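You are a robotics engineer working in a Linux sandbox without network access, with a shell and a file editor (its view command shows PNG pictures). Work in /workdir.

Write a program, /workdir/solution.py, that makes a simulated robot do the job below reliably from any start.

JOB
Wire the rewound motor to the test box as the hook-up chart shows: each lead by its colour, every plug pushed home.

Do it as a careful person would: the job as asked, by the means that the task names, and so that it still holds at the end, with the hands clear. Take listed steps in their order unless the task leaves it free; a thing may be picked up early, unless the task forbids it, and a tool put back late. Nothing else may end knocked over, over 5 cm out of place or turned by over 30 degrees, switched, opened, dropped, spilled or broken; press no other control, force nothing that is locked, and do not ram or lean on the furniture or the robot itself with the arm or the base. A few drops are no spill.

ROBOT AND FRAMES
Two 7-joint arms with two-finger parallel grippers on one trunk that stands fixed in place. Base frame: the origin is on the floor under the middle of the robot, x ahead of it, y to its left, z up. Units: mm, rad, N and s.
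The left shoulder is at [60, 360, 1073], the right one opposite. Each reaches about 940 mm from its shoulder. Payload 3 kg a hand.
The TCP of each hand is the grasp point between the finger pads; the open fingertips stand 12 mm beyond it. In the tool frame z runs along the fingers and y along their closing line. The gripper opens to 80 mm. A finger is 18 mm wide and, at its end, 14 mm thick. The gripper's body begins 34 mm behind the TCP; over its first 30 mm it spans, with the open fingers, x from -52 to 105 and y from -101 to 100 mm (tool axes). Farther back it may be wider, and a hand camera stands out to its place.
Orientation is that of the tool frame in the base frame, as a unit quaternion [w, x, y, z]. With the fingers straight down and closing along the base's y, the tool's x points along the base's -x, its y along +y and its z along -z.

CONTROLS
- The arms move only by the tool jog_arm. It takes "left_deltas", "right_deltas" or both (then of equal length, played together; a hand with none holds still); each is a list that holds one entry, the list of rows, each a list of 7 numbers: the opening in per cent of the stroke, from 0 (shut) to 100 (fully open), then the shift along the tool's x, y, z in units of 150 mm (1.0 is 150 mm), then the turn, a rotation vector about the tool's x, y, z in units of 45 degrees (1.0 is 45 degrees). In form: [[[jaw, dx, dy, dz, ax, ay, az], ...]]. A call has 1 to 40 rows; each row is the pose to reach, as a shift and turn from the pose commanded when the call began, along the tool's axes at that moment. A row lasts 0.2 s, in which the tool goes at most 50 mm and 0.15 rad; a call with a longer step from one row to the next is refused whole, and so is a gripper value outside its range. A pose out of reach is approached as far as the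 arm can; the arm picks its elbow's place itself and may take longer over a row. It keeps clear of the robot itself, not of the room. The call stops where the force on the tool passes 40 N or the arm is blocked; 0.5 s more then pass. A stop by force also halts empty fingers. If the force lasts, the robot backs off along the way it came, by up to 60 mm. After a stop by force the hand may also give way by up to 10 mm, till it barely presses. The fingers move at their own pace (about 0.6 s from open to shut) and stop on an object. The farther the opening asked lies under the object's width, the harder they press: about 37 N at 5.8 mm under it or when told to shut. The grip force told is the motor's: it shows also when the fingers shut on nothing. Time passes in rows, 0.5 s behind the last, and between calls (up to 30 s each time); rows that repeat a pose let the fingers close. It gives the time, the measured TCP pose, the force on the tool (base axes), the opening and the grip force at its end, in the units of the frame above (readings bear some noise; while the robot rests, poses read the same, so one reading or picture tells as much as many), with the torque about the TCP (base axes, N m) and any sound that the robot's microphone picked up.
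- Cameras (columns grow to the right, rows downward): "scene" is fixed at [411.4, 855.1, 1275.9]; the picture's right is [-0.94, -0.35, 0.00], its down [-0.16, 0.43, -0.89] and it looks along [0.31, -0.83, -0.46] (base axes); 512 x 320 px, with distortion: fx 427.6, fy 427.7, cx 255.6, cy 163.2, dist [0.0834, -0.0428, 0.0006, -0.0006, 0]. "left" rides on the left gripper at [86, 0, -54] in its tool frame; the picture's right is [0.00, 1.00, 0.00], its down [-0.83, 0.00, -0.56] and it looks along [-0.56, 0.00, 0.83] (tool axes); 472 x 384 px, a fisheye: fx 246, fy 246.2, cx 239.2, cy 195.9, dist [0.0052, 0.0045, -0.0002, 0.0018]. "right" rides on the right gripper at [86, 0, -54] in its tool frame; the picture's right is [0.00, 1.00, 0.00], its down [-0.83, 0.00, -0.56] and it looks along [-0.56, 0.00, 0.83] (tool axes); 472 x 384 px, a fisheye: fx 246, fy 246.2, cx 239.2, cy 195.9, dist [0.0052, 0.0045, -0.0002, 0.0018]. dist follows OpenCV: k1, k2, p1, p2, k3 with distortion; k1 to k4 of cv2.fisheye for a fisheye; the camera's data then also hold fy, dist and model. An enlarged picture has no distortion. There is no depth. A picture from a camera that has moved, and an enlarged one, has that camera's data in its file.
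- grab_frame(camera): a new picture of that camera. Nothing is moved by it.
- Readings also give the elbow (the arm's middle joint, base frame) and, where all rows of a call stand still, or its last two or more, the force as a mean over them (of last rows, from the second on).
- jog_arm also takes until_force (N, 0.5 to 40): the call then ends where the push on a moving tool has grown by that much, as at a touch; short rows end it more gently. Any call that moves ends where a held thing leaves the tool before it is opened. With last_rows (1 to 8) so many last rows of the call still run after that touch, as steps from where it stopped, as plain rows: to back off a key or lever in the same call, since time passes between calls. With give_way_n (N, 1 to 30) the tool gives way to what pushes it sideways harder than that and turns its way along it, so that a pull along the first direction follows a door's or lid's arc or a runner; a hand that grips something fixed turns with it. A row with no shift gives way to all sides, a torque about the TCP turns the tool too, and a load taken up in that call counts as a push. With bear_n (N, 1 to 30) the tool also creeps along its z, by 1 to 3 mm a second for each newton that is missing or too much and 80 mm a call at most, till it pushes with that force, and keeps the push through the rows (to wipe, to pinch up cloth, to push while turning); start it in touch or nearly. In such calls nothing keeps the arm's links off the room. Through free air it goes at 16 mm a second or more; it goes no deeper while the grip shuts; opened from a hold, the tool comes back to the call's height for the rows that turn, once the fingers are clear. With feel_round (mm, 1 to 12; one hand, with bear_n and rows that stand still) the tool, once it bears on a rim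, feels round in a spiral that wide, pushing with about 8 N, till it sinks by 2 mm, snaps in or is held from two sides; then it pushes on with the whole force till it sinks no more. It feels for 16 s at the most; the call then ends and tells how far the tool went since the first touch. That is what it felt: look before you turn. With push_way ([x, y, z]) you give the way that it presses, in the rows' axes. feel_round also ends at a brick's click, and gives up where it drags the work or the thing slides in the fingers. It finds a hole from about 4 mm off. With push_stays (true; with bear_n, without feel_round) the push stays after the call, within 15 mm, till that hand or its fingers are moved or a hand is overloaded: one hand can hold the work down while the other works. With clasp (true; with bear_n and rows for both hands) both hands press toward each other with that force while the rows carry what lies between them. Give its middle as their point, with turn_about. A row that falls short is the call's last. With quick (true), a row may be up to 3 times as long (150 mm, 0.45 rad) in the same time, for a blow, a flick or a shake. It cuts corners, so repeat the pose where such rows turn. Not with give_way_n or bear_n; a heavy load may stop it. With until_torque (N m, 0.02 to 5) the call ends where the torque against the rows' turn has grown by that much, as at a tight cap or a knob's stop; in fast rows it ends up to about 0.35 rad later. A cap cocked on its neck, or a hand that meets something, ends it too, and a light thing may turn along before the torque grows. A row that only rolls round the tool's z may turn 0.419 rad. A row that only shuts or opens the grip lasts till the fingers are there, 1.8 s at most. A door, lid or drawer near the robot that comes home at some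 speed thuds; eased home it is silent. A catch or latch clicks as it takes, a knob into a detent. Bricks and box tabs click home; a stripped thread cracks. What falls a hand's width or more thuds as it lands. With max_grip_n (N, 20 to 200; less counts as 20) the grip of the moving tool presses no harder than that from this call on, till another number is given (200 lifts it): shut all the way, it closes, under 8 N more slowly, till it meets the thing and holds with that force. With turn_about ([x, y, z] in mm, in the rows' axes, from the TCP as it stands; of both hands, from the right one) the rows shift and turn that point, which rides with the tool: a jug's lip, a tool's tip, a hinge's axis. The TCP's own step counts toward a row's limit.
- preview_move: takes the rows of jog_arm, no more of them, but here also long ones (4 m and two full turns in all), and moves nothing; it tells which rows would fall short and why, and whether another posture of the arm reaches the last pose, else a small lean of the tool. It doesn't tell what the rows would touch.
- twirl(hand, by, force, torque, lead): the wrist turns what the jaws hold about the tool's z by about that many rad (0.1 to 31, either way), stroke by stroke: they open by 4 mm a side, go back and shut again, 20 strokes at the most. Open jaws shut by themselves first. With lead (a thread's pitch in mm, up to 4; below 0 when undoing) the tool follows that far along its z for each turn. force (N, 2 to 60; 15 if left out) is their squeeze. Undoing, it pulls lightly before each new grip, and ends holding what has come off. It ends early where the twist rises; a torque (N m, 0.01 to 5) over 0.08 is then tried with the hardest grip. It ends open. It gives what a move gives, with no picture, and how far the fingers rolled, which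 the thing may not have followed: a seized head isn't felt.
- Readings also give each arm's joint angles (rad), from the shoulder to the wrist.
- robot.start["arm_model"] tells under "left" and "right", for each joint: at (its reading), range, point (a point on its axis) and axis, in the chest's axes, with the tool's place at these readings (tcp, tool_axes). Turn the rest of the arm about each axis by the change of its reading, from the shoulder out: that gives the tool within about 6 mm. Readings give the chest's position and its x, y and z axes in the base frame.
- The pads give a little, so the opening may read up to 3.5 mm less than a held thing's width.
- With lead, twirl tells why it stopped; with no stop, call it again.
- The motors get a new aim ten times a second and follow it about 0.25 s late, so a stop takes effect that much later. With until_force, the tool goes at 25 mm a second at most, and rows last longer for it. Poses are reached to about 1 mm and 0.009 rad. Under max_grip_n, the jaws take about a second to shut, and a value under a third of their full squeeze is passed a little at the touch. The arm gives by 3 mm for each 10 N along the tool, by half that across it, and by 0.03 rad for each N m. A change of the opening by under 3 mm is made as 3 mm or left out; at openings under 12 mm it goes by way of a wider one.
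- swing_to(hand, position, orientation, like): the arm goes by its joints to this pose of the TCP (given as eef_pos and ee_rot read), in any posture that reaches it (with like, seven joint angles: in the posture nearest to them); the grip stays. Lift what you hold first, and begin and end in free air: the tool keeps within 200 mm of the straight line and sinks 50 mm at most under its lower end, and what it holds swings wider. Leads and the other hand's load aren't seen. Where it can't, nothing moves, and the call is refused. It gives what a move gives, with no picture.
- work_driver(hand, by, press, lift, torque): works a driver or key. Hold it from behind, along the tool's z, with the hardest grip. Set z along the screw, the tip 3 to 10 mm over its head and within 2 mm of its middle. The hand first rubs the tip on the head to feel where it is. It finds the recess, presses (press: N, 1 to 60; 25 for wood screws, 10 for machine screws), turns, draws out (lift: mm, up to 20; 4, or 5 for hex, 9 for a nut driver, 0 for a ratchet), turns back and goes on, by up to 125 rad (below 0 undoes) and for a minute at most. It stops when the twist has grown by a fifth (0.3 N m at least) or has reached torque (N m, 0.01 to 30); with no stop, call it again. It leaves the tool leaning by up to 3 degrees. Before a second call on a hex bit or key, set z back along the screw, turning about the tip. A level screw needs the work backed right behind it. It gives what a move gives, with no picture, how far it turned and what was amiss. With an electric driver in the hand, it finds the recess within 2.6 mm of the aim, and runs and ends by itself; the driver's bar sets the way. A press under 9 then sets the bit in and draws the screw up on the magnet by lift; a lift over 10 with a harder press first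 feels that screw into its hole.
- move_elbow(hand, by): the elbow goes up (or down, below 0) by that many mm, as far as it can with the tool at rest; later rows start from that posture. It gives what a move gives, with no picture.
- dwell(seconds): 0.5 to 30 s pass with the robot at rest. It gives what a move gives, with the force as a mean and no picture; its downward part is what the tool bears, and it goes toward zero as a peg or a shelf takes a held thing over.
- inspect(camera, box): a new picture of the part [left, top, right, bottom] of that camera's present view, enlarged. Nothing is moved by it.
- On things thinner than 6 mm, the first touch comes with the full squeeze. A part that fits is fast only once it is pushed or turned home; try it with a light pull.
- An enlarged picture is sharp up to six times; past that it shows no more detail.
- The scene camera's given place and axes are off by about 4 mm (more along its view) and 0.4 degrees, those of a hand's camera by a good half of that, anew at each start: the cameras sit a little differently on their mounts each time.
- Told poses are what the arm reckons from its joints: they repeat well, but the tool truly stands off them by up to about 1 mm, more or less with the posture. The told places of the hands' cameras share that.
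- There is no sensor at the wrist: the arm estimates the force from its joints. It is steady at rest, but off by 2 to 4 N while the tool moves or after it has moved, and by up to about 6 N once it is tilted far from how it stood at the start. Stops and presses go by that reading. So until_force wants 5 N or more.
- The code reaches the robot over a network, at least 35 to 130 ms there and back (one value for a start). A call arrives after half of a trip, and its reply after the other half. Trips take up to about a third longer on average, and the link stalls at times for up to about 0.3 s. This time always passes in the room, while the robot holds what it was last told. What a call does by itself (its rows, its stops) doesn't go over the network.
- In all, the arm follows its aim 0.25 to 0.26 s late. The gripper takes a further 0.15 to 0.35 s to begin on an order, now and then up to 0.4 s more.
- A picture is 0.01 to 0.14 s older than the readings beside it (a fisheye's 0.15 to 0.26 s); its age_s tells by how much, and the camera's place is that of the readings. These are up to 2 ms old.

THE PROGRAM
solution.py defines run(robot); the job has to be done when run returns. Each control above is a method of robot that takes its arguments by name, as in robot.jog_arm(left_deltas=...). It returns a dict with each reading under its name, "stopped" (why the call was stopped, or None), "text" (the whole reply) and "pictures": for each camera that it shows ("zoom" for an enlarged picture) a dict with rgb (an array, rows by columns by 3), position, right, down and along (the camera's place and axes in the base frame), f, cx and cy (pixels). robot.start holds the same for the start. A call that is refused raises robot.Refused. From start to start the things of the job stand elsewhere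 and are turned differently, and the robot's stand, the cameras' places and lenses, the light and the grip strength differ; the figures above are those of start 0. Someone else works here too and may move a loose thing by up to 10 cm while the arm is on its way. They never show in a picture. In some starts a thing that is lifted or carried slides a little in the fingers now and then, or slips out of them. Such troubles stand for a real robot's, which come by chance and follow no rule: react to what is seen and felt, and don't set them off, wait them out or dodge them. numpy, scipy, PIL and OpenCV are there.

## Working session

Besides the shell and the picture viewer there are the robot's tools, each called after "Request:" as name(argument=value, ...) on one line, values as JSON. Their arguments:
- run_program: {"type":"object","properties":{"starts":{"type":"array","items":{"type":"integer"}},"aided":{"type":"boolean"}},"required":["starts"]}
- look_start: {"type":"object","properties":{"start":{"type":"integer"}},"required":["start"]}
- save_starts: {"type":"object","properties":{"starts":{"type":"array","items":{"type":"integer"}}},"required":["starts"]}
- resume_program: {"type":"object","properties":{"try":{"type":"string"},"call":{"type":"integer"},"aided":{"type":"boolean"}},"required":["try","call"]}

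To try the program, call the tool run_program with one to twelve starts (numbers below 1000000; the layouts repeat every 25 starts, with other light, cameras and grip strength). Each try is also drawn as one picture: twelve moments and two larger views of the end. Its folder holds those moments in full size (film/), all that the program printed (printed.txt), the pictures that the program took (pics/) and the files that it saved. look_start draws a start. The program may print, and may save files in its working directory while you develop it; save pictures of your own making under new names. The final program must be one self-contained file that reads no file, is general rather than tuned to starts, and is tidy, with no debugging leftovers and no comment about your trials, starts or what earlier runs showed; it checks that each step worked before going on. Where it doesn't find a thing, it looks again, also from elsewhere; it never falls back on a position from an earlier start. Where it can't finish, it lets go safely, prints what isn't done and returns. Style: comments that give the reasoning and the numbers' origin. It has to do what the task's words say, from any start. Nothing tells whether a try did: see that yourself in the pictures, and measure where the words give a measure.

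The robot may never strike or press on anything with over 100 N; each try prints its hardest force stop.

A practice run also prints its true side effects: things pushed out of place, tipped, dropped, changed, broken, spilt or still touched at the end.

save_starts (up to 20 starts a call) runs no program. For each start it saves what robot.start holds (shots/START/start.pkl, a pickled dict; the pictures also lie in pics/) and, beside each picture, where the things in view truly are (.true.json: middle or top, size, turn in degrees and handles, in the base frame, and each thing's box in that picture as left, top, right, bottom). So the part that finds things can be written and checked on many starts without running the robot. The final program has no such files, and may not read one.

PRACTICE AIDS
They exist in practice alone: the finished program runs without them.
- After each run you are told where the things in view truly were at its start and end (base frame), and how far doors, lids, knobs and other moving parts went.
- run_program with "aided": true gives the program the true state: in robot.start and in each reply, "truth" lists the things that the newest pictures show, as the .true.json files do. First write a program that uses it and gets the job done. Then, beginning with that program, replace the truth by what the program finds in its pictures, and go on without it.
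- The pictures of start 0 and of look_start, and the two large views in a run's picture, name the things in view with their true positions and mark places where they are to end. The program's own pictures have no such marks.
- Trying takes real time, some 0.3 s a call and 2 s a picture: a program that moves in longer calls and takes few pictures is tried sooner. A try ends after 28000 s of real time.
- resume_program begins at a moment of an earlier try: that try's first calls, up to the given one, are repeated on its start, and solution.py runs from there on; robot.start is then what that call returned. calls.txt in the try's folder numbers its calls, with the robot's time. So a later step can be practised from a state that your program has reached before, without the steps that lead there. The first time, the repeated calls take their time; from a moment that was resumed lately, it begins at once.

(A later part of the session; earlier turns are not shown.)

Request:
run_program(starts=[26,27,29,33])

```text
start 26: the program ran to its end; ended at 1512 s after 930 calls; force stops 0; side effects: none; picture: runs/030_start26/film.png
truly, at the start (base frame, mm): red test lead middle [592.0, 137.0, 722.0]; red plug middle [612.0, 34.0, 726.0], turned -164.0 degrees; red plug middle [653.0, 51.0, 726.0], turned -170.0 degrees; blue test lead middle [664.0, -481.0, 723.0]; blue plug middle [631.0, -381.0, 726.0], turned 176.0 degrees; blue plug middle [675.0, -376.0, 726.0], turned 118.0 degrees; yellow test lead middle [758.0, 171.0, 722.0]; yellow plug middle [713.0, 76.0, 726.0], turned -9.0 degrees; yellow plug middle [756.0, 66.0, 726.0], turned 159.0 degrees; black test lead middle [749.0, -466.0, 723.0]; black plug middle [737.0, -362.0, 726.0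], turned 164.0 degrees; black plug middle [780.0, -366.0, 726.0], turned 4.0 degrees; green test lead middle [869.0, 185.0, 722.0]; green plug middle [813.0, 96.0, 726.0], turned -14.0 degrees; green plug middle [854.0, 81.0, 726.0], turned 154.0 degrees; white test lead middle [814.0, -512.0, 723.0]
truly, at the end (base frame, mm): red test lead middle [787.0, -46.0, 789.0]; red plug middle [812.0, -90.0, 772.0], turned 152.0 degrees; red plug middle [697.0, -50.0, 772.0], turned -48.0 degrees; blue test lead middle [758.0, -188.0, 793.0]; blue plug middle [812.0, -250.0, 772.0], turned 18.0 degrees; blue plug middle [696.0, -90.0, 772.0], turned -118.0 degrees; yellow test lead middle [760.0, -181.0, 790.0]; yellow plug middle [812.0, -170.0, 772.0], turned -173.0 degrees; yellow plug middle [697.0, -130.0, 772.0], turned 28.0 degrees; black test lead middle [746.0, -116.0, 809.0]; black plug middle [812.0, -130.0, 772.0], turned 15.0 degrees; black plug middle [697.0, -170.0, 773.0], turned -172.0 degrees; green test lead middle [773.0, -128.0, 826.0]; green plug middle [812.0, -50.0, 772.0], turned 150.0 degrees; green plug middle [697.0, -210.0, 773.0], turned -93.0 degrees; white test lead middle [756.0, -227.0, 857.0]
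.82 tip [-29.87   0.41   3.99]
   picture 167 right t 1390.6
   socket [2.76 1.18 3.46] clear 0.64
   stopped right [ 691.1 -254.1  792.2] stopped in row 11 (right hand): the force on the tool changed by as much as was asked; the commanded pose now lies on the row's line, as far along as the tool got [-1.3 -0.2 -0.7]
   picture 168 right t 1394.4
   held [-0.53  0.07  0.28  0.06  0.04  0.01] q 4.01 tip [-29.35   0.31   3.66]
   hole touch [ 0.18 -0.    0.48] tip moved [ 0.31 -0.09  0.53] tilt [ 0. -0. -1.] reach 33.4
   poke 0 0 [-0.81 -0.07 -4.46] [-4.  -0.9  3.9]
   steepen 12
   press 14 0 [ -1.61  -0.16 -13.36] [-3.5 -2.3 10.3] 11.4
    heard: snap
   press 18 0 [ -1.23  -0.11 -15.52] [-6.1 -2.1 17.2] 11.4
   DATA right 0 sized [ -1.04  -0.12 -15.05] touch [ -1.23  -0.11 -15.52]
===== red 0 True
   picture 169 left t 1427.3
   picture 170 left t 1428.8
search red [742.89  60.3  724.8 ] [<red [742.5  57.3 724.8] yaw 131 dip -0 s 0.89>]
   pick left <red [742.5  57.3 724.8] yaw 131 dip -0 s 0.89> <grip -90 skew 0 open 26>
   picture 171 left t 1440.5
   close <red [745.1  59.  724.8] yaw 130 dip -0 s 0.86>
   picture 172 left t 1441.7
   close <red [743.6  61.3 724.8] yaw 130 dip -0 s 0.82>
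   gripped 11.4 z -0.2 [ 0.16  1.19  0.39  1.14 -0.47  0.9  -3.39]
   prior [-38.66  -0.     7.33] [-1.  0.  0.]
   picture 173 left t 1458.8
   picture 174 left t 1460.6
   picture 175 left t 1463.2
   held [-7.2   0.72  3.72 -0.94  0.27  0.01] q 3.73 tip [-31.46  -0.86   4.19]
   picture 176 left t 1466.0
   socket [2.77 0.38 7.08] clear 0.64
   stopped left [691.5 -55.7 796.1] stopped in row 13 (left hand): the force on the tool changed by as much as was asked; the commanded pose now lies on the row's line, as far along as the tool got [ 3.  -3.6  2.4]
   picture 177 left t 1470.3
   held [-0.42  0.03  0.09  0.01 -0.24  0.01] q 2.77 tip [-31.04  -0.74   4.09]
   hole touch [-0.35 -0.   -0.9 ] tip moved [0.09 0.12 0.42] tilt [ 0.  0. -1.] reach 37.3
   poke 0 0 [-0.32  0.03 -4.57] [-0.3 -0.5  4.3]
   steepen 0
   press 14 0 [ -0.15  -0.1  -10.45] [-0.2 -1.9  8.9] 11.4
   press 18 0 [ -0.49   0.1  -13.93] [ 0.1 -0.1 14. ] 11.4
    heard: snap
   press 20 1 [ -0.02  -0.3  -16.02] [ 0.5  1.8 17.7] 11.4
   DATA left 0 sized [ -0.37  -0.3  -16.91] touch [ -0.02  -0.3  -16.02]
   picture 178 right t 1505.7
   picture 179 right t 1507.1
check [0.24 0.24 0.27 0.22 0.23 0.28 0.22 0.3  0.41 0.17 0.2  0.24] [0, 0]
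DONE 12 [[1, 1, 1, 1, 1, 1], [1, 1, 1, 1, 1, 1]] 1508.2 1512.2

start 27: the program ran to its end; ended at 1175 s after 691 calls; force stops 0; side effects: none; picture: runs/030_start27/film.png
truly, at the start (base frame, mm): red test lead middle [636.0, 353.0, 723.0]; red plug middle [562.0, 285.0, 726.0], turned -30.0 degrees; red plug middle [599.0, 247.0, 726.0], turned -31.0 degrees; blue test lead middle [582.0, -267.0, 723.0]; blue plug middle [547.0, -167.0, 726.0], turned 177.0 degrees; blue plug middle [591.0, -162.0, 726.0], turned 119.0 degrees; yellow test lead middle [663.0, 367.0, 723.0]; yellow plug middle [651.0, 261.0, 726.0], turned -145.0 degrees; yellow plug middle [695.0, 268.0, 726.0], turned 123.0 degrees; black test lead middle [673.0, -356.0, 723.0]; black plug middle [671.0, -251.0, 726.0], turned 159.0 degrees; black plug middle [714.0, -259.0, 726.0], turned -2.0 degrees; green test lead middle [895.0, 218.0, 722.0]; green plug middle [857.0, 120.0, 726.0], turned -3.0 degrees; green plug middle [900.0, 113.0, 726.0], turned 165.0 degrees; white test lead middle [774.0, -342.0, 723.0]
truly, at the end (base frame, mm): red test lead middle [738.0, 102.0, 790.0]; red plug middle [762.0, 60.0, 773.0], turned 153.0 degrees; red plug middle [647.0, 100.0, 773.0], turned -48.0 degrees; blue test lead middle [722.0, -12.0, 845.0]; blue plug middle [762.0, -100.0, 772.0], turned 19.0 degrees; blue plug middle [647.0, 60.0, 773.0], turned -79.0 degrees; yellow test lead middle [733.0, 30.0, 833.0]; yellow plug middle [762.0, -20.0, 772.0], turned 155.0 degrees; yellow plug middle [647.0, 20.0, 772.0], turned -23.0 degrees; black test lead middle [724.0, -23.0, 839.0]; black plug middle [762.0, 20.0, 772.0], turned 26.0 degrees; black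 plug middle [647.0, -20.0, 772.0], turned 171.0 degrees; green test lead middle [717.0, 16.0, 842.0]; green plug middle [647.0, -60.0, 772.0], turned 47.0 degrees; green plug middle [762.0, 100.0, 773.0], turned -32.0 degrees; white test lead middle [738.0, -116.0, 809.0]
 socket [ 6.7  -5.2   1.34] clear 0.74
   stopped right [ 638.5 -103.6  797.3] stopped in row 14 (right hand): the force on the tool changed by as much as was asked; the commanded pose now lies on the row's line, as far along as the tool got [-4.6 -0.8 -0.1]
   picture 123 right t 1051.3
   held [ 0.55 -0.19 -0.09 -0.02  0.08 -0.01] q 3.64 tip [-39.53  -1.75   2.98]
   hole touch [-0.85 -0.14 -2.21] tip moved [-0.12  0.13 -0.55] tilt [-0. -0. -1.] reach 38.5
   poke 0 0 [-0.16  0.07 -4.34] [ 0.  -0.6  4.5]
   steepen 0
   press 14 0 [ -0.09   0.13 -10.11] [ 1.5  0.  11.2] 11.2
   press 18 0 [ -0.17   0.18 -11.57] [ 1.7 -0.1 17.8] 11.2
   press 20 1 [ -0.29  -0.03 -13.39] [ 0.7 -0.3 16.8] 11.2
    heard: snap
   press 22 2 [ -0.5    0.23 -16.  ] [ 1.5 -0.6 19.1] 11.2
   DATA right 0 sized [ -1.35   0.09 -18.2 ] touch [ -0.5    0.23 -16.  ]
===== red 0 True
   picture 124 left t 1093.8
   picture 125 left t 1095.6
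search red [694.83 217.83 724.8 ] [<red [694.4 218.1 724.8] yaw 129 dip -0 s 0.93>]
   pick left <red [694.4 218.1 724.8] yaw 129 dip -0 s 0.93> <grip -90 skew 0 open 26>
   picture 126 left t 1107.0
   close <red [697.8 214.3 724.8] yaw 129 dip -0 s 0.90>
   picture 127 left t 1108.3
   close <red [697.3 213.4 724.8] yaw 129 dip -0 s 0.87>
   gripped 11.6 z 0.1 [-0.37  1.04  0.68  1.65 -0.88  0.78 -3.31]
   prior [-38.46  -0.     7.6 ] [-1.  0.  0.]
   picture 128 left t 1126.0
   picture 129 left t 1127.8
   picture 130 left t 1129.6
   held [-2.64 -2.28  1.08 -1.45 -0.13  0.01] q 3.53 tip [-35.8    2.36   7.45]
   picture 131 left t 1132.3
   socket [ 0.58 -0.03  6.26] clear 0.58
   stopped left [641.5  95.9 799.4] stopped in row 14 (left hand): the force on the tool changed by as much as was asked; the commanded pose now lies on the row's line, as far along as the tool got [ 3.5 -2.3 -2.5]
   picture 132 left t 1136.7
   held [-0.47 -0.09 -0.23 -0.14  0.13  0.  ] q 2.07 tip [-35.32   2.37   7.76]
   hole touch [-0.47  0.02 -1.18] tip moved [-0.32  0.01  0.47] tilt [-0. -0. -1.] reach 40.6
   poke 0 0 [-0.69 -0.15 -4.18] [0.5 1.3 2.3]
   steepen 0
   press 14 0 [ -0.59  -0.15 -11.72] [ 2.   1.8 13.8] 11.6
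    heard: snap
   press 18 0 [ -0.49  -0.05 -15.  ] [-0.8  1.7 10.2] 11.6
   DATA left 0 sized [ -0.96  -0.02 -16.18] touch [ -0.49  -0.05 -15.  ]
   picture 133 right t 1168.9
   picture 134 right t 1170.6
check [0.25 0.2  0.26 0.23 0.2  0.25 0.21 0.39 0.24 0.12 0.44 0.22] [0, 0]
DONE 12 [[1, 1, 1, 1, 1, 1], [1, 1, 1, 1, 1, 1]] 1171.7 1175.4

start 29: the program ran to its end; ended at 1096 s after 649 calls; force stops 0; side effects: none; picture: runs/030_start29/film.png
truly, at the start (base frame, mm): red test lead middle [677.0, 349.0, 724.0]; red plug middle [608.0, 272.0, 726.0], turned 154.0 degrees; red plug middle [646.0, 247.0, 726.0], turned 147.0 degrees; blue test lead middle [595.0, -289.0, 722.0]; blue plug middle [611.0, -185.0, 726.0], turned -21.0 degrees; blue plug middle [652.0, -201.0, 726.0], turned 103.0 degrees; yellow test lead middle [703.0, 346.0, 724.0]; yellow plug middle [719.0, 244.0, 726.0], turned 17.0 degrees; yellow plug middle [759.0, 255.0, 726.0], turned 23.0 degrees; black test lead middle [740.0, -337.0, 723.0]; black plug middle [703.0, -238.0, 726.0], turned 179.0 degrees; black plug middle [746.0, -232.0, 726.0], turned 17.0 degrees; green test lead middle [822.0, 326.0, 722.0]; green plug middle [812.0, 221.0, 726.0], turned 12.0 degrees; green plug middle [855.0, 226.0, 726.0], turned -180.0 degrees; white test lead middle [812.0, -381.0, 723.0]
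truly, at the end (base frame, mm): red test lead middle [788.0, 105.0, 789.0]; red plug middle [812.0, 60.0, 772.0], turned 162.0 degrees; red plug middle [697.0, 100.0, 772.0], turned -44.0 degrees; blue test lead middle [771.0, -19.0, 841.0]; blue plug middle [812.0, -100.0, 773.0], turned 13.0 degrees; blue plug middle [697.0, 60.0, 774.0], turned -63.0 degrees; yellow test lead middle [761.0, 21.0, 788.0]; yellow plug middle [812.0, -20.0, 772.0], turned 169.0 degrees; yellow plug middle [697.0, 20.0, 772.0], turned -166.0 degrees; black test lead middle [772.0, -9.0, 839.0]; black plug middle [812.0, 20.0, 772.0], turned 15.0 degrees; black plug middle [697.0, -20.0, 773.0], turned -172.0 degrees; green test lead middle [773.0, 23.0, 833.0]; green plug middle [812.0, 100.0, 772.0], turned 166.0 degrees; green plug middle [697.0, -60.0, 772.0], turned -81.0 degrees; white test lead middle [789.0, -118.0, 811.0]
973.2
   held [-5.85 -0.08  2.11  1.76 -0.49  0.  ] q 2.95 tip [-32.17   0.38   4.23]
   picture 118 right t 976.1
   socket [-1.66  1.38  5.48] clear 0.58
   stopped right [ 689.7 -105.5  794.2] stopped in row 14 (right hand): the force on the tool changed by as much as was asked; the commanded pose now lies on the row's line, as far along as the tool got [0.  1.1 2.6]
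   picture 119 right t 980.7
   held [ 0.39 -0.56 -0.36 -0.26 -0.06  0.01] q 3.25 tip [-32.57   0.98   4.75]
   hole touch [-1.01 -0.   -2.12] tip moved [-0.53  0.59 -0.39] tilt [-0.  0. -1.] reach 35.8
   poke 0 0 [ 0.08 -0.29 -4.7 ] [3.2 0.5 3.8]
   steepen 12
   press 14 0 [ -1.57  -0.3  -13.33] [-4.7 -0.3 11.3] 11.4
    heard: snap
   press 18 0 [ -1.57  -0.56 -15.83] [-1.9 -1.  16. ] 11.4
   DATA right 0 sized [ -2.58  -0.56 -17.95] touch [ -1.57  -0.56 -15.83]
===== red 0 True
   picture 120 left t 1012.1
   picture 121 left t 1013.8
search red [730.29 210.93 724.4 ] [<red [730.4 210.9 724.4] yaw 134 dip -0 s 0.90>]
   pick left <red [730.4 210.9 724.4] yaw 134 dip -0 s 0.90> <grip -90 skew 0 open 26>
   picture 122 left t 1025.4
   close <red [725.8 212.7 724.4] yaw 133 dip -0 s 0.88>
   picture 123 left t 1026.7
   close <red [725.9 212.8 724.4] yaw 134 dip -0 s 0.83>
   gripped 11.4 z 0.0 [-0.32  1.1   0.66  1.51 -0.83  0.82 -3.29]
   prior [-38.86   0.     7.3 ] [-1.    0.   -0.01]
   picture 124 left t 1044.3
   picture 125 left t 1046.1
   picture 126 left t 1048.0
   held [-4.05 -0.49  3.4  -0.98  0.17  0.01] q 3.66 tip [-34.79   0.42   4.54]
   picture 127 left t 1050.8
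   socket [-1.83 -0.05  2.04] clear 0.62
   stopped left [689.9  96.2 794.5] stopped in row 12 (left hand): the force on the tool changed by as much as was asked; the commanded pose now lies on the row's line, as far along as the tool got [ 2.5 -1.3  0.2]
   picture 128 left t 1054.9
   held [-3.62 -0.05  1.24  0.18 -0.06 -0.  ] q 2.33 tip [-31.18   0.52   3.15]
   hole touch [ 1.16 -0.01  2.84] tip moved [1.34 0.07 3.63] tilt [ 0.  0. -1.] reach 36.1
   poke 0 0 [-0.76 -0.18 -4.38] [-1.7 -2.2  3. ]
   steepen 12
   press 14 0 [ -2.04  -0.59 -11.43] [-4.2 -2.4 11.2] 11.4
    heard: snap
   press 18 0 [ -1.73  -0.49 -15.22] [-4.7 -1.3 11.1] 11.4
   DATA left 0 sized [ -0.57  -0.5  -12.38] touch [ -1.73  -0.49 -15.22]
   picture 129 right t 1088.3
   picture 130 right t 1090.1
check [0.24 0.21 0.24 0.26 0.19 0.21 0.17 0.11 0.52 0.29 0.29 0.17] [0, 0]
DONE 12 [[1, 1, 1, 1, 1, 1], [1, 1, 1, 1, 1, 1]] 1091.3 1096.1

start 33: the program ran to its end; ended at 1268 s after 730 calls; force stops 0; side effects: none; picture: runs/030_start33/film.png
truly, at the start (base frame, mm): red test lead middle [606.0, 185.0, 722.0]; red plug middle [607.0, 80.0, 726.0], turned 18.0 degrees; red plug middle [650.0, 89.0, 726.0], turned 180.0 degrees; blue test lead middle [632.0, -420.0, 723.0]; blue plug middle [635.0, -315.0, 726.0], turned 156.0 degrees; blue plug middle [677.0, -325.0, 726.0], turned 100.0 degrees; yellow test lead middle [782.0, 229.0, 724.0]; yellow plug middle [709.0, 153.0, 726.0], turned 147.0 degrees; yellow plug middle [746.0, 130.0, 726.0], turned 148.0 degrees; black test lead middle [716.0, -442.0, 723.0]; black plug middle [728.0, -338.0, 726.0], turned 151.0 degrees; black plug middle [769.0, -352.0, 726.0], turned -9.0 degrees; green test lead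 middle [858.0, 241.0, 724.0]; green plug middle [854.0, 137.0, 726.0], turned 10.0 degrees; green plug middle [898.0, 143.0, 726.0], turned 10.0 degrees; white test lead middle [876.0, -459.0, 723.0]
truly, at the end (base frame, mm): red test lead middle [786.0, 6.0, 786.0]; red plug middle [812.0, -40.0, 773.0], turned 162.0 degrees; red plug middle [697.0, 0.0, 773.0], turned -46.0 degrees; blue test lead middle [777.0, -105.0, 811.0]; blue plug middle [812.0, -200.0, 772.0], turned 28.0 degrees; blue plug middle [697.0, -40.0, 772.0], turned -81.0 degrees; yellow test lead middle [777.0, -137.0, 794.0]; yellow plug middle [812.0, -120.0, 773.0], turned 163.0 degrees; yellow plug middle [697.0, -80.0, 773.0], turned -135.0 degrees; black test lead middle [749.0, -66.0, 809.0]; black plug middle [812.0, -80.0, 772.0], turned 20.0 degrees; black plug middle [697.0, -120.0, 772.0], turned -172.0 degrees; green test lead middle [759.0, -59.0, 808.0]; green plug middle [812.0, 0.0, 772.0], turned 162.0 degrees; green plug middle [697.0, -160.0, 772.0], turned -64.0 degrees; white test lead middle [787.0, -204.0, 790.0]
[-0.7 -2.5  0.1]
   picture 134 right t 1150.0
   held [ 0.05 -0.32 -0.17 -0.16  0.36  0.02] q 3.31 tip [-30.46  -0.79   3.61]
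   hole touch [-0.67 -0.05 -1.62] tip moved [-0.27  0.08 -0.05] tilt [-0.   -0.01 -1.  ] reach 28.7
   poke 0 0 [-0.86  0.09 -4.68] [-2.9 -0.1  7. ]
   steepen 12
   press 14 0 [ -2.68  -0.28 -11.01] [-7.  -1.2 13.9] 11.2
   press 18 0 [ -2.67  -0.35 -11.49] [-4.3  0.5 20.8] 11.2
   press 20 1 [ -2.67  -0.28 -11.69] [-5.2  0.4 18.9] 11.2
    heard: snap
   press 22 2 [ -2.27  -0.12 -14.89] [-4.8 -0.2 16.2] 11.2
   DATA right 0 sized [ -2.94  -0.17 -16.52] touch [ -2.27  -0.12 -14.89]
   stopped right [ 683.2 -200.2  770.4] stopped in row 3 (right hand): the force on the tool changed by as much as was asked; the commanded pose now lies on the row's line, as far along as the tool got [-0.4 -0.4  5.7]
===== red 0 True
   picture 135 left t 1190.8
   picture 136 left t 1192.6
search red [689.38 106.7  724.9 ] [<red [690.2 106.6 724.9] yaw 129 dip -0 s 0.92>]
   pick right <red [690.2 106.6 724.9] yaw 129 dip -0 s 0.92> <grip -90 skew 0 open 26>
   picture 137 right t 1202.7
   close <red [684.5 111.7 724.9] yaw 129 dip -0 s 0.87>
   picture 138 right t 1204.1
   close <red [685.  111.8 724.9] yaw 129 dip -0 s 0.80>
   gripped 11.2 z -0.2 [ 0.6   1.32  0.08  0.81 -0.09  1.01 -1.59]
   prior [-38.65   0.     7.3 ] [-1. -0.  0.]
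   picture 139 right t 1220.2
   picture 140 right t 1222.0
   picture 141 right t 1224.1
   held [-2.61  0.97  3.24  1.41 -0.02  0.  ] q 3.98 tip [-36.03  -0.95   3.17]
   picture 142 right t 1226.9
   socket [ 3.75 -2.48  1.1 ] clear 0.66
   stopped right [688.8  -3.6 793.2] stopped in row 15 (right hand): the force on the tool changed by as much as was asked; the commanded pose now lies on the row's line, as far along as the tool got [ 1.4 -2.7 -0.2]
   picture 143 right t 1231.7
   held [ 0.12 -0.09  0.02 -0.1   0.12  0.01] q 2.74 tip [-36.15  -0.94   3.21]
   hole touch [-1.15 -0.08 -2.84] tip moved [-0.04  0.01 -0.12] tilt [-0. -0. -1.] reach 34.3
   poke 0 0 [-0.35  0.05 -4.83] [ 0.3 -1.8  2.7]
   steepen 12
   press 14 0 [ -1.66  -0.13 -10.69] [-1.7 -1.3 14.9] 11.2
    heard: snap
   press 18 0 [ -1.16  -0.09 -14.49] [-0.9 -0.6 10.8] 11.2
   DATA right 0 sized [ -2.31  -0.16 -17.33] touch [ -1.16  -0.09 -14.49]
   picture 144 right t 1260.3
   picture 145 right t 1262.1
check [0.29 0.23 0.3  0.27 0.22 0.25 0.17 0.4  0.22 0.08 0.12 0.19] [0, 0]
DONE 12 [[1, 1, 1, 1, 1, 1], [1, 1, 1, 1, 1, 1]] 1264.1 1267.9
```

```bash
cd /workdir/dev; ls ../runs | tail -5; for s in 26 27 29 33; do echo "#### $s"; W=260 ./lg2.sh 030_start$s | python3 -c "
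import sys,re
for l in sys.stdin:
    l=l.rstrip()
    if not l: continue
    l=re.sub(r' s (\d\.\d\d)>',r' \1>',l); l=re.sub(r'<grip (\S+) skew (\S+) open \d+>',r'g\1/\2',l); l=re.sub(r'pick (\w)\w+ <\w+ .*?> ',r'pick \1 ',l); l=re.sub(r'ready (\w)\w+ \(<.*?>, ',r'ready \1 ',l); l=re.sub(r'rest <\w+ (\[.*?\]).*?> ',r'rest \1 ',l); l=l.replace(' 724]',']').replace('yaw ','')
    print(l[:190])
"; done
```

```text
029_start8
030_start26
030_start27
030_start29
030_start33
#### 26
[6] black 1 False | s [<[737 -363] 85 0.89>, <[781 -367] 83 0.85>] | pick r g44/0 | rest [756 -350] way -104 low 14.0 | IN right clear 0.57 misses 0 pre
[15] black 0 False | s [<[771 -355] -128 0.86>] | ready r g-90/-15) |
[17] yellow 1 False | s [<[707 77 735] -102 0.85>, <[747 68 737] -103 0.80>] | move to <yellow [696 140] 90 1.00> | pick l g-90/0 |
[21] yellow 1 False | s [<[693 150 731] 81 0.89>, <[746 62] -10 0.81>] | pick r g44/0 | rest [726 -381] way -112 low 14.0 | IN right clear 0.59 misses 0 pr
[30] yellow 0 False | s [<[685 -391] -137 0.91>] | move to <yellow [684 -358] -124 1.00> | pick r g65/0 |
[34] yellow 0 False | s [<[678 -352] -150 0.86>] | ready r g-90/-30) |
[36] yellow 0 True | s [<[677 -352 732] -150 dip 1 0.86>] | pick r g-90/-30 |
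    [40] ! With the yellow lead, something lies under the fingers beside the yellow plug; looking again.
[40] yellow 0 True | s [<[677 -350] -149 0.87>] | pick r g-90/-30 |
    [49] ! With the yellow lead, the pin did not meet the box; looking again. (misses 0, clear ['0.72'])
[49] yellow 0 True | s [<[682 -351 731] 177 dip 8 0.82>] | pick r g-90/0 |
    [57] ! With the yellow lead, the pin did not meet the box; looking again. (misses 0, clear ['0.61'])
[57] yellow 0 True | s [<[688 -350 731] 160 dip 1 0.85>] | pick r g-90/0 |
    [65] ! With the yellow lead, the pin did not meet the box; looking again. (misses 0, clear ['0.8'])
[65] yellow 0 True | s [<[696 -346] 144 0.84>] | pick r g-90/0 | IN right clear 0.78 misses 0 press 22 err [-2.26 0.08 -16.28] reach 32.3 |
[75] black 0 True | s [<[770 -355] -128 0.87>] | pick r g-90/-15 | IN right clear 0.56 misses 0 press 20 err [-1.61 -0.14 -14.47] reach 31.7 |
[84] red 1 False | s [<[607 35] -67 0.96>, <[648 52] -67 0.94>] | pick l g44/0 | rest [749 66] way 112 low 14.0 | IN left clear 0.68 misses 0 press 22 err [0.8
[93] red 0 False | s [<[742 60] 131 0.91>] | ready l g-90/0) |
[95] white 1 False | s [<[825 -408] 72 0.96>, <[867 -421] 71 0.93>] | pick r g44/0 | rest [771 -372] way -104 low 14.0 | IN right clear 0.57 misses 0 pr
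[104] white 0 False | s [<[764 -370] -123 0.95>] | ready r g-90/-15) |
[106] green 1 False | s [<[810 98] -109 0.89>, <[852 83] -108 0.84>] | pick l g44/30 | rest [775 95] way 104 low 14.0 | IN left clear 0.72 misses 1 press
[115] green 0 False | s [<[769 80] 121 0.94>] | ready l g-90/0) |
[117] blue 1 False | s [<[631 -382] 101 0.94>, <[709 -376] 86 0.92>] | pick r g44/0 | rest [796 -398] way -96 low 14.0 | IN right clear 0.62 misses 0 pre
[126] blue 0 False | s [<[793 -377] -118 0.93>] | ready r g-90/-30) |
[128] blue 0 True | s [<[793 -377] -118 0.93>] | pick r g-90/-30 |
    [132] ! With the blue lead, something lies under the fingers beside the blue plug; looking again.
[132] blue 0 True | s [<[793 -376] -118 0.92>] | pick r g-90/-15 |
    [136] ! With the blue lead, something lies under the fingers beside the blue plug; looking again.
[136] blue 0 True | s [<[794 -376] -118 0.92>] | move to <blue [688 -407] -128 1.00> | pick r g-115/0 |
[140] blue 0 True | s [<[687 -399] -127 0.95>] | pick r g-90/0 | IN right clear 0.54 misses 0 press 20 err [-0.98 0.26 -16.4] reach 37.6 |
[149] green 0 True | s [<[769 79] 121 0.93>] | pick l g-90/0 | IN left clear 0.6 misses 0 press 20 err [-1.05 -0.47 -15.02] reach 37.6 |
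[158] white 0 True | s [<[766 -364] -125 0.95>] | pick r g-90/-15 | IN right clear 0.64 misses 0 press 18 err [-1.23 -0.11 -15.52] reach 33.4 |
[168] red 0 True | s [<[742 57] 131 0.89>] | pick l g-90/0 | IN left clear 0.64 misses 0 press 20 err [-0.02 -0.3 -16.02] reach 37.3 |
    [179] ! check [0.24 0.24 0.27 0.22 0.23 0.28 0.22 0.3 0.41 0.17 0.2 0.24] [0, 0]
    [179] ! DONE 12 [[1, 1, 1, 1, 1, 1], [1, 1, 1, 1, 1, 1]] 1508.2 1512.2
#### 27
[6] black 1 False | s [<[674 -255] 80 0.89>, <[718 -263] 78 0.84>] | pick r g44/0 | rest [708 -202] way -104 low 14.0 | IN right clear 0.64 misses 0 pre
[15] black 0 False | s [<[716 -206] -132 0.85>] | ready r g-90/0) |
[17] yellow 1 False | s [<[647 266] -84 0.94>, <[691 274] -88 0.87>] | pick l g44/0 | rest [739 205] way 96 low 14.0 | IN left clear 0.6 misses 0 press
[26] yellow 0 False | s [<[747 200] 119 0.78>, <[783 147] -51 0.67>] | ready l g-90/15) |
[28] yellow 0 True | s [<[747 200] 120 0.79>, <[780 144] -58 0.67>, <[823 98] 142 0.66>] | pick l g-90/15 | IN left clear 0.56 misses 0 press 18 err [-0.35 -0.43 -15.62]
[37] black 0 True | s [<[716 -206] -132 0.85>] | pick r g-90/0 | IN right clear 0.7 misses 0 press 18 err [-2.63 -0.13 -15.3] reach 28.6 |
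[46] red 1 False | s [<[562 285] -153 0.92>, <[591 239] -146 0.91>] | pick l g44/0 | rest [700 214] way 112 low 14.0 | IN left clear 0.51 misses 0 press 20 e
[55] red 0 False | s [<[694 217] 129 0.95>] | ready l g-90/0) |
[57] white 1 False | s [<[781 -241] 76 0.96>, <[824 -252] 75 0.93>] | pick r g44/0 | rest [701 -217] way -112 low 14.0 | IN right clear 0.61 misses 0 pr
[66] white 0 False | s [<[692 -218 731] -129 0.95>] | ready r g-90/0) |
[68] green 1 False | s [<[853 126] -97 0.84>, <[896 119] -96 0.80>] | s [<[870 266 720] 60 0.74>, <[902 138 720] 90 0.72>, <[858 144 720] 80 0.71>, <[862 236 720] 90 0.41>] | pick left <gree
[74] green 1 False | s [<[633 257] -75 0.85>, <[659 322] -65 0.85>] | pick l g44/0 | rest [747 247] way 96 low 14.0 | IN left clear 0.57 misses 0 press 22
[83] green 0 False | s [<[786 338] 99 0.92>] | ready l g-90/30) |
[85] blue 1 False | s [<[551 -172] 98 0.94>, <[595 -166] 96 0.92>] | pick r g44/0 | rest [758 -251] way -92 low 14.0 | IN right clear 0.61 misses 0 press
[94] blue 0 False | s [<[767 -233] -104 0.87>] | ready r g-90/-30) |
[96] blue 0 True | s [<[766 -234] -104 0.89>] | pick r g-90/-30 | IN right clear 0.71 misses 0 press 20 err [-2. -0.39 -14.15] reach 26.7 |
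[105] green 0 True | s [<[786 337] 99 0.93>] | pick l g-90/30 | IN left clear 0.55 misses 0 press 22 err [-1.1 0.08 -15.65] reach 42.2 |
[114] white 0 True | s [<[701 -202 732] -133 0.94>] | pick r g-90/-15 | IN right clear 0.74 misses 0 press 22 err [-0.5 0.23 -16.] reach 38.5 |
[123] red 0 True | s [<[694 218] 129 0.93>] | pick l g-90/0 | IN left clear 0.58 misses 0 press 18 err [-0.49 -0.05 -15.] reach 40.6 |
    [134] ! check [0.25 0.2 0.26 0.23 0.2 0.25 0.21 0.39 0.24 0.12 0.44 0.22] [0, 0]
    [134] ! DONE 12 [[1, 1, 1, 1, 1, 1], [1, 1, 1, 1, 1, 1]] 1171.7 1175.4
#### 29
[6] black 1 False | s [<[700 -241] 100 0.83>, <[744 -233] 98 0.73>] | pick r g44/0 | rest [768 -203] way -100 low 14.0 | IN right clear 0.71 misses 0 p
[15] black 0 False | s [<[773 -200] -130 0.75>] | ready r g-90/0) |
[17] yellow 1 False | s [<[716 248 731] -73 0.84>, <[754 259 732] -68 0.78>] | pick l g44/0 | rest [752 201] way 104 low 14.0 | IN left clear 0.67 misses 0 pres
[26] yellow 0 False | s [<[738 231 733] 115 0.83>] | ready l g-90/15) |
[28] yellow 0 True | s [<[739 232 732] 115 dip 1 0.80>] | pick l g-90/15 | IN left clear 0.66 misses 0 press 18 err [-0.17 -0.26 -16.12] reach 44.1 |
[37] black 0 True | s [<[773 -200] -132 0.76>] | pick r g-90/0 | IN right clear 0.56 misses 0 press 22 err [-0.95 -0.38 -15.18] reach 36.3 |
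[46] red 1 False | s [<[622 268] -156 0.93>, <[645 240] -159 0.93>] | pick l g44/0 | rest [744 216] way 112 low 14.0 | IN left clear 0.52 misses 0 press 20 e
[55] red 0 False | s [<[730 210] 134 0.91>] | ready l g-90/0) |
[57] white 1 False | s [<[779 -283] 95 0.95>, <[822 -278] 95 0.94>] | pick r g44/0 | rest [745 -215] way -112 low 14.0 | IN right clear 0.66 misses 0 pr
[66] white 0 False | s [<[737 -211 731] -131 0.93>] | ready r g-90/0) |
[68] green 1 False | s [<[811 225] -83 0.94>, <[854 230] -82 0.90>] | pick l g44/0 | rest [771 246] way 104 low 14.0 | IN left clear 0.7 misses 0 press 18
[77] green 0 False | s [<[771 228] 125 0.92>] | ready l g-90/15) |
[79] blue 1 False | s [<[607 -186] 70 0.71>, <[648 -202] 68 0.69>] | s [<[606 -187] 70 0.98>, <[647 -203] 69 0.96>] | pick r g44/0 | rest <blue [792 -248] ya
[90] blue 0 False | s [<[800 -220] -112 0.84>] | ready r g-90/-30) |
[92] blue 0 True | s [<[800 -220] -112 0.82>] | pick r g-90/-30 | IN right clear 0.67 misses 0 press 18 err [-0.45 -0.39 -14.24] reach 42.0 |
[101] green 0 True | s [<[771 228] 125 0.92>] | pick l g-90/15 | IN left clear 0.64 misses 0 press 22 err [-0.65 -0.32 -16.12] reach 35.4 |
[110] white 0 True | s [<[741 -208] -131 0.93>] | pick r g-90/0 | IN right clear 0.58 misses 0 press 18 err [-1.57 -0.56 -15.83] reach 35.8 |
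[119] red 0 True | s [<[730 210] 134 0.90>] | pick l g-90/0 | IN left clear 0.62 misses 0 press 18 err [-1.73 -0.49 -15.22] reach 36.1 |
    [130] ! check [0.24 0.21 0.24 0.26 0.19 0.21 0.17 0.11 0.52 0.29 0.29 0.17] [0, 0]
    [130] ! DONE 12 [[1, 1, 1, 1, 1, 1], [1, 1, 1, 1, 1, 1]] 1091.3 1096.1
#### 33
[6] black 1 False | s [<[727 -340] 72 0.77>, <[770 -353] 70 0.68>] | pick r g44/0 | rest [756 -302] way -104 low 14.0 | IN right clear 0.56 misses 0 pre
[15] black 0 False | s [<[762 -303] -134 0.73>] | s [<[762 -303] -134 0.79>] | ready r g-90/0) |
[19] yellow 1 False | s [<[713 156] -122 0.87>, <[750 133] -121 0.83>] | move to <yellow [696 218] 0 1.00> | pick l g-90/0 |
[23] yellow 1 False | s [<[687 180] -30 0.91>, <[734 106] -86 0.90>] | pick r g44/15 | rest [726 -332] way -112 low 14.0 | IN right clear 0.61 misses
[32] yellow 0 False | s [<[740 -327] -134 0.86>] | ready r g-90/0) |
[34] yellow 0 True | s [<[740 -327] -134 0.89>] | pick r g-90/0 | IN right clear 0.62 misses 0 press 18 err [-1. -0.46 -14.55] reach 32.6 |
[43] black 0 True | s [<[767 -284] -142 0.74>] | s [<[767 -283] -143 0.78>] | pick r g-90/0 | IN right clear 0.62 misses 0 press 22 err [-1.2 -0.01 -15.71] reach 29.5 |
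[54] red 1 False | s [<[607 83] -78 0.96>, <[650 92] -77 0.94>] | pick l g44/0 | rest [793 125] way 96 low 14.0 | IN left clear 0.6 misses 0 press 22 err [1.38
[63] red 0 False | s [<[825 86] 110 0.92>] | move to <red [688 116] 128 1.00> | pick l g-115/0 |
[67] red 0 False | s [<[689 106] 128 0.95>] | ready r g-90/0) |
[69] white 1 False | s [<[822 -374] 110 0.95>, <[863 -358] 109 0.93>] | pick r g44/-30 | rest [748 -317] way -112 low 14.0 | IN right clear 0.6 misses
[78] white 0 False | s [<[730 -327 731] -125 0.93>] | ready r g-90/-15) |
[80] green 1 False | s [<[731 157] -40 0.96>, <[781 195] -35 0.92>] | pick l g44/0 | rest [785 146] way 100 low 14.0 | IN left clear 0.58 misses 0 press 2
[89] green 0 False | s [<[800 102] 120 0.91>] | move to <green [736 184] 112 1.00> | pick l g115/0 |
[93] green 0 False | s [<[737 177] 117 0.93>] | ready l g-90/15) |
[95] blue 1 False | s [<[634 -319] 83 0.91>, <[678 -329] 87 0.89>] | pick r g44/0 | rest [795 -350] way -96 low 14.0 | IN right clear 0.46,0.69 misses 0 p
[105] blue 0 False | s [<[798 -355] -104 0.90>] | ready r g-90/-30) |
[107] blue 0 True | s [<[798 -356] -104 0.91>] | pick r g-90/-30 | IN right clear 0.58 misses 0 press 22 err [-0.81 0.19 -15.75] reach 27.4 |
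[116] green 0 True | s [<[737 177] 118 0.93>] | pick l g-90/15 | IN left clear 0.66 misses 0 press 20 err [-0.61 0.4 -15.64] reach 37.9 |
[125] white 0 True | s [<[737 -318] -131 0.95>] | pick r g-90/0 | IN right clear 0.62 misses 0 press 22 err [-2.27 -0.12 -14.89] reach 28.7 |
[134] red 0 True | s [<[690 106] 129 0.92>] | pick r g-90/0 | IN right clear 0.66 misses 0 press 18 err [-1.16 -0.09 -14.49] reach 34.3 |
    [145] ! check [0.29 0.23 0.3 0.27 0.22 0.25 0.17 0.4 0.22 0.08 0.12 0.19] [0, 0]
    [145] ! DONE 12 [[1, 1, 1, 1, 1, 1], [1, 1, 1, 1, 1, 1]] 1264.1 1267.9
```

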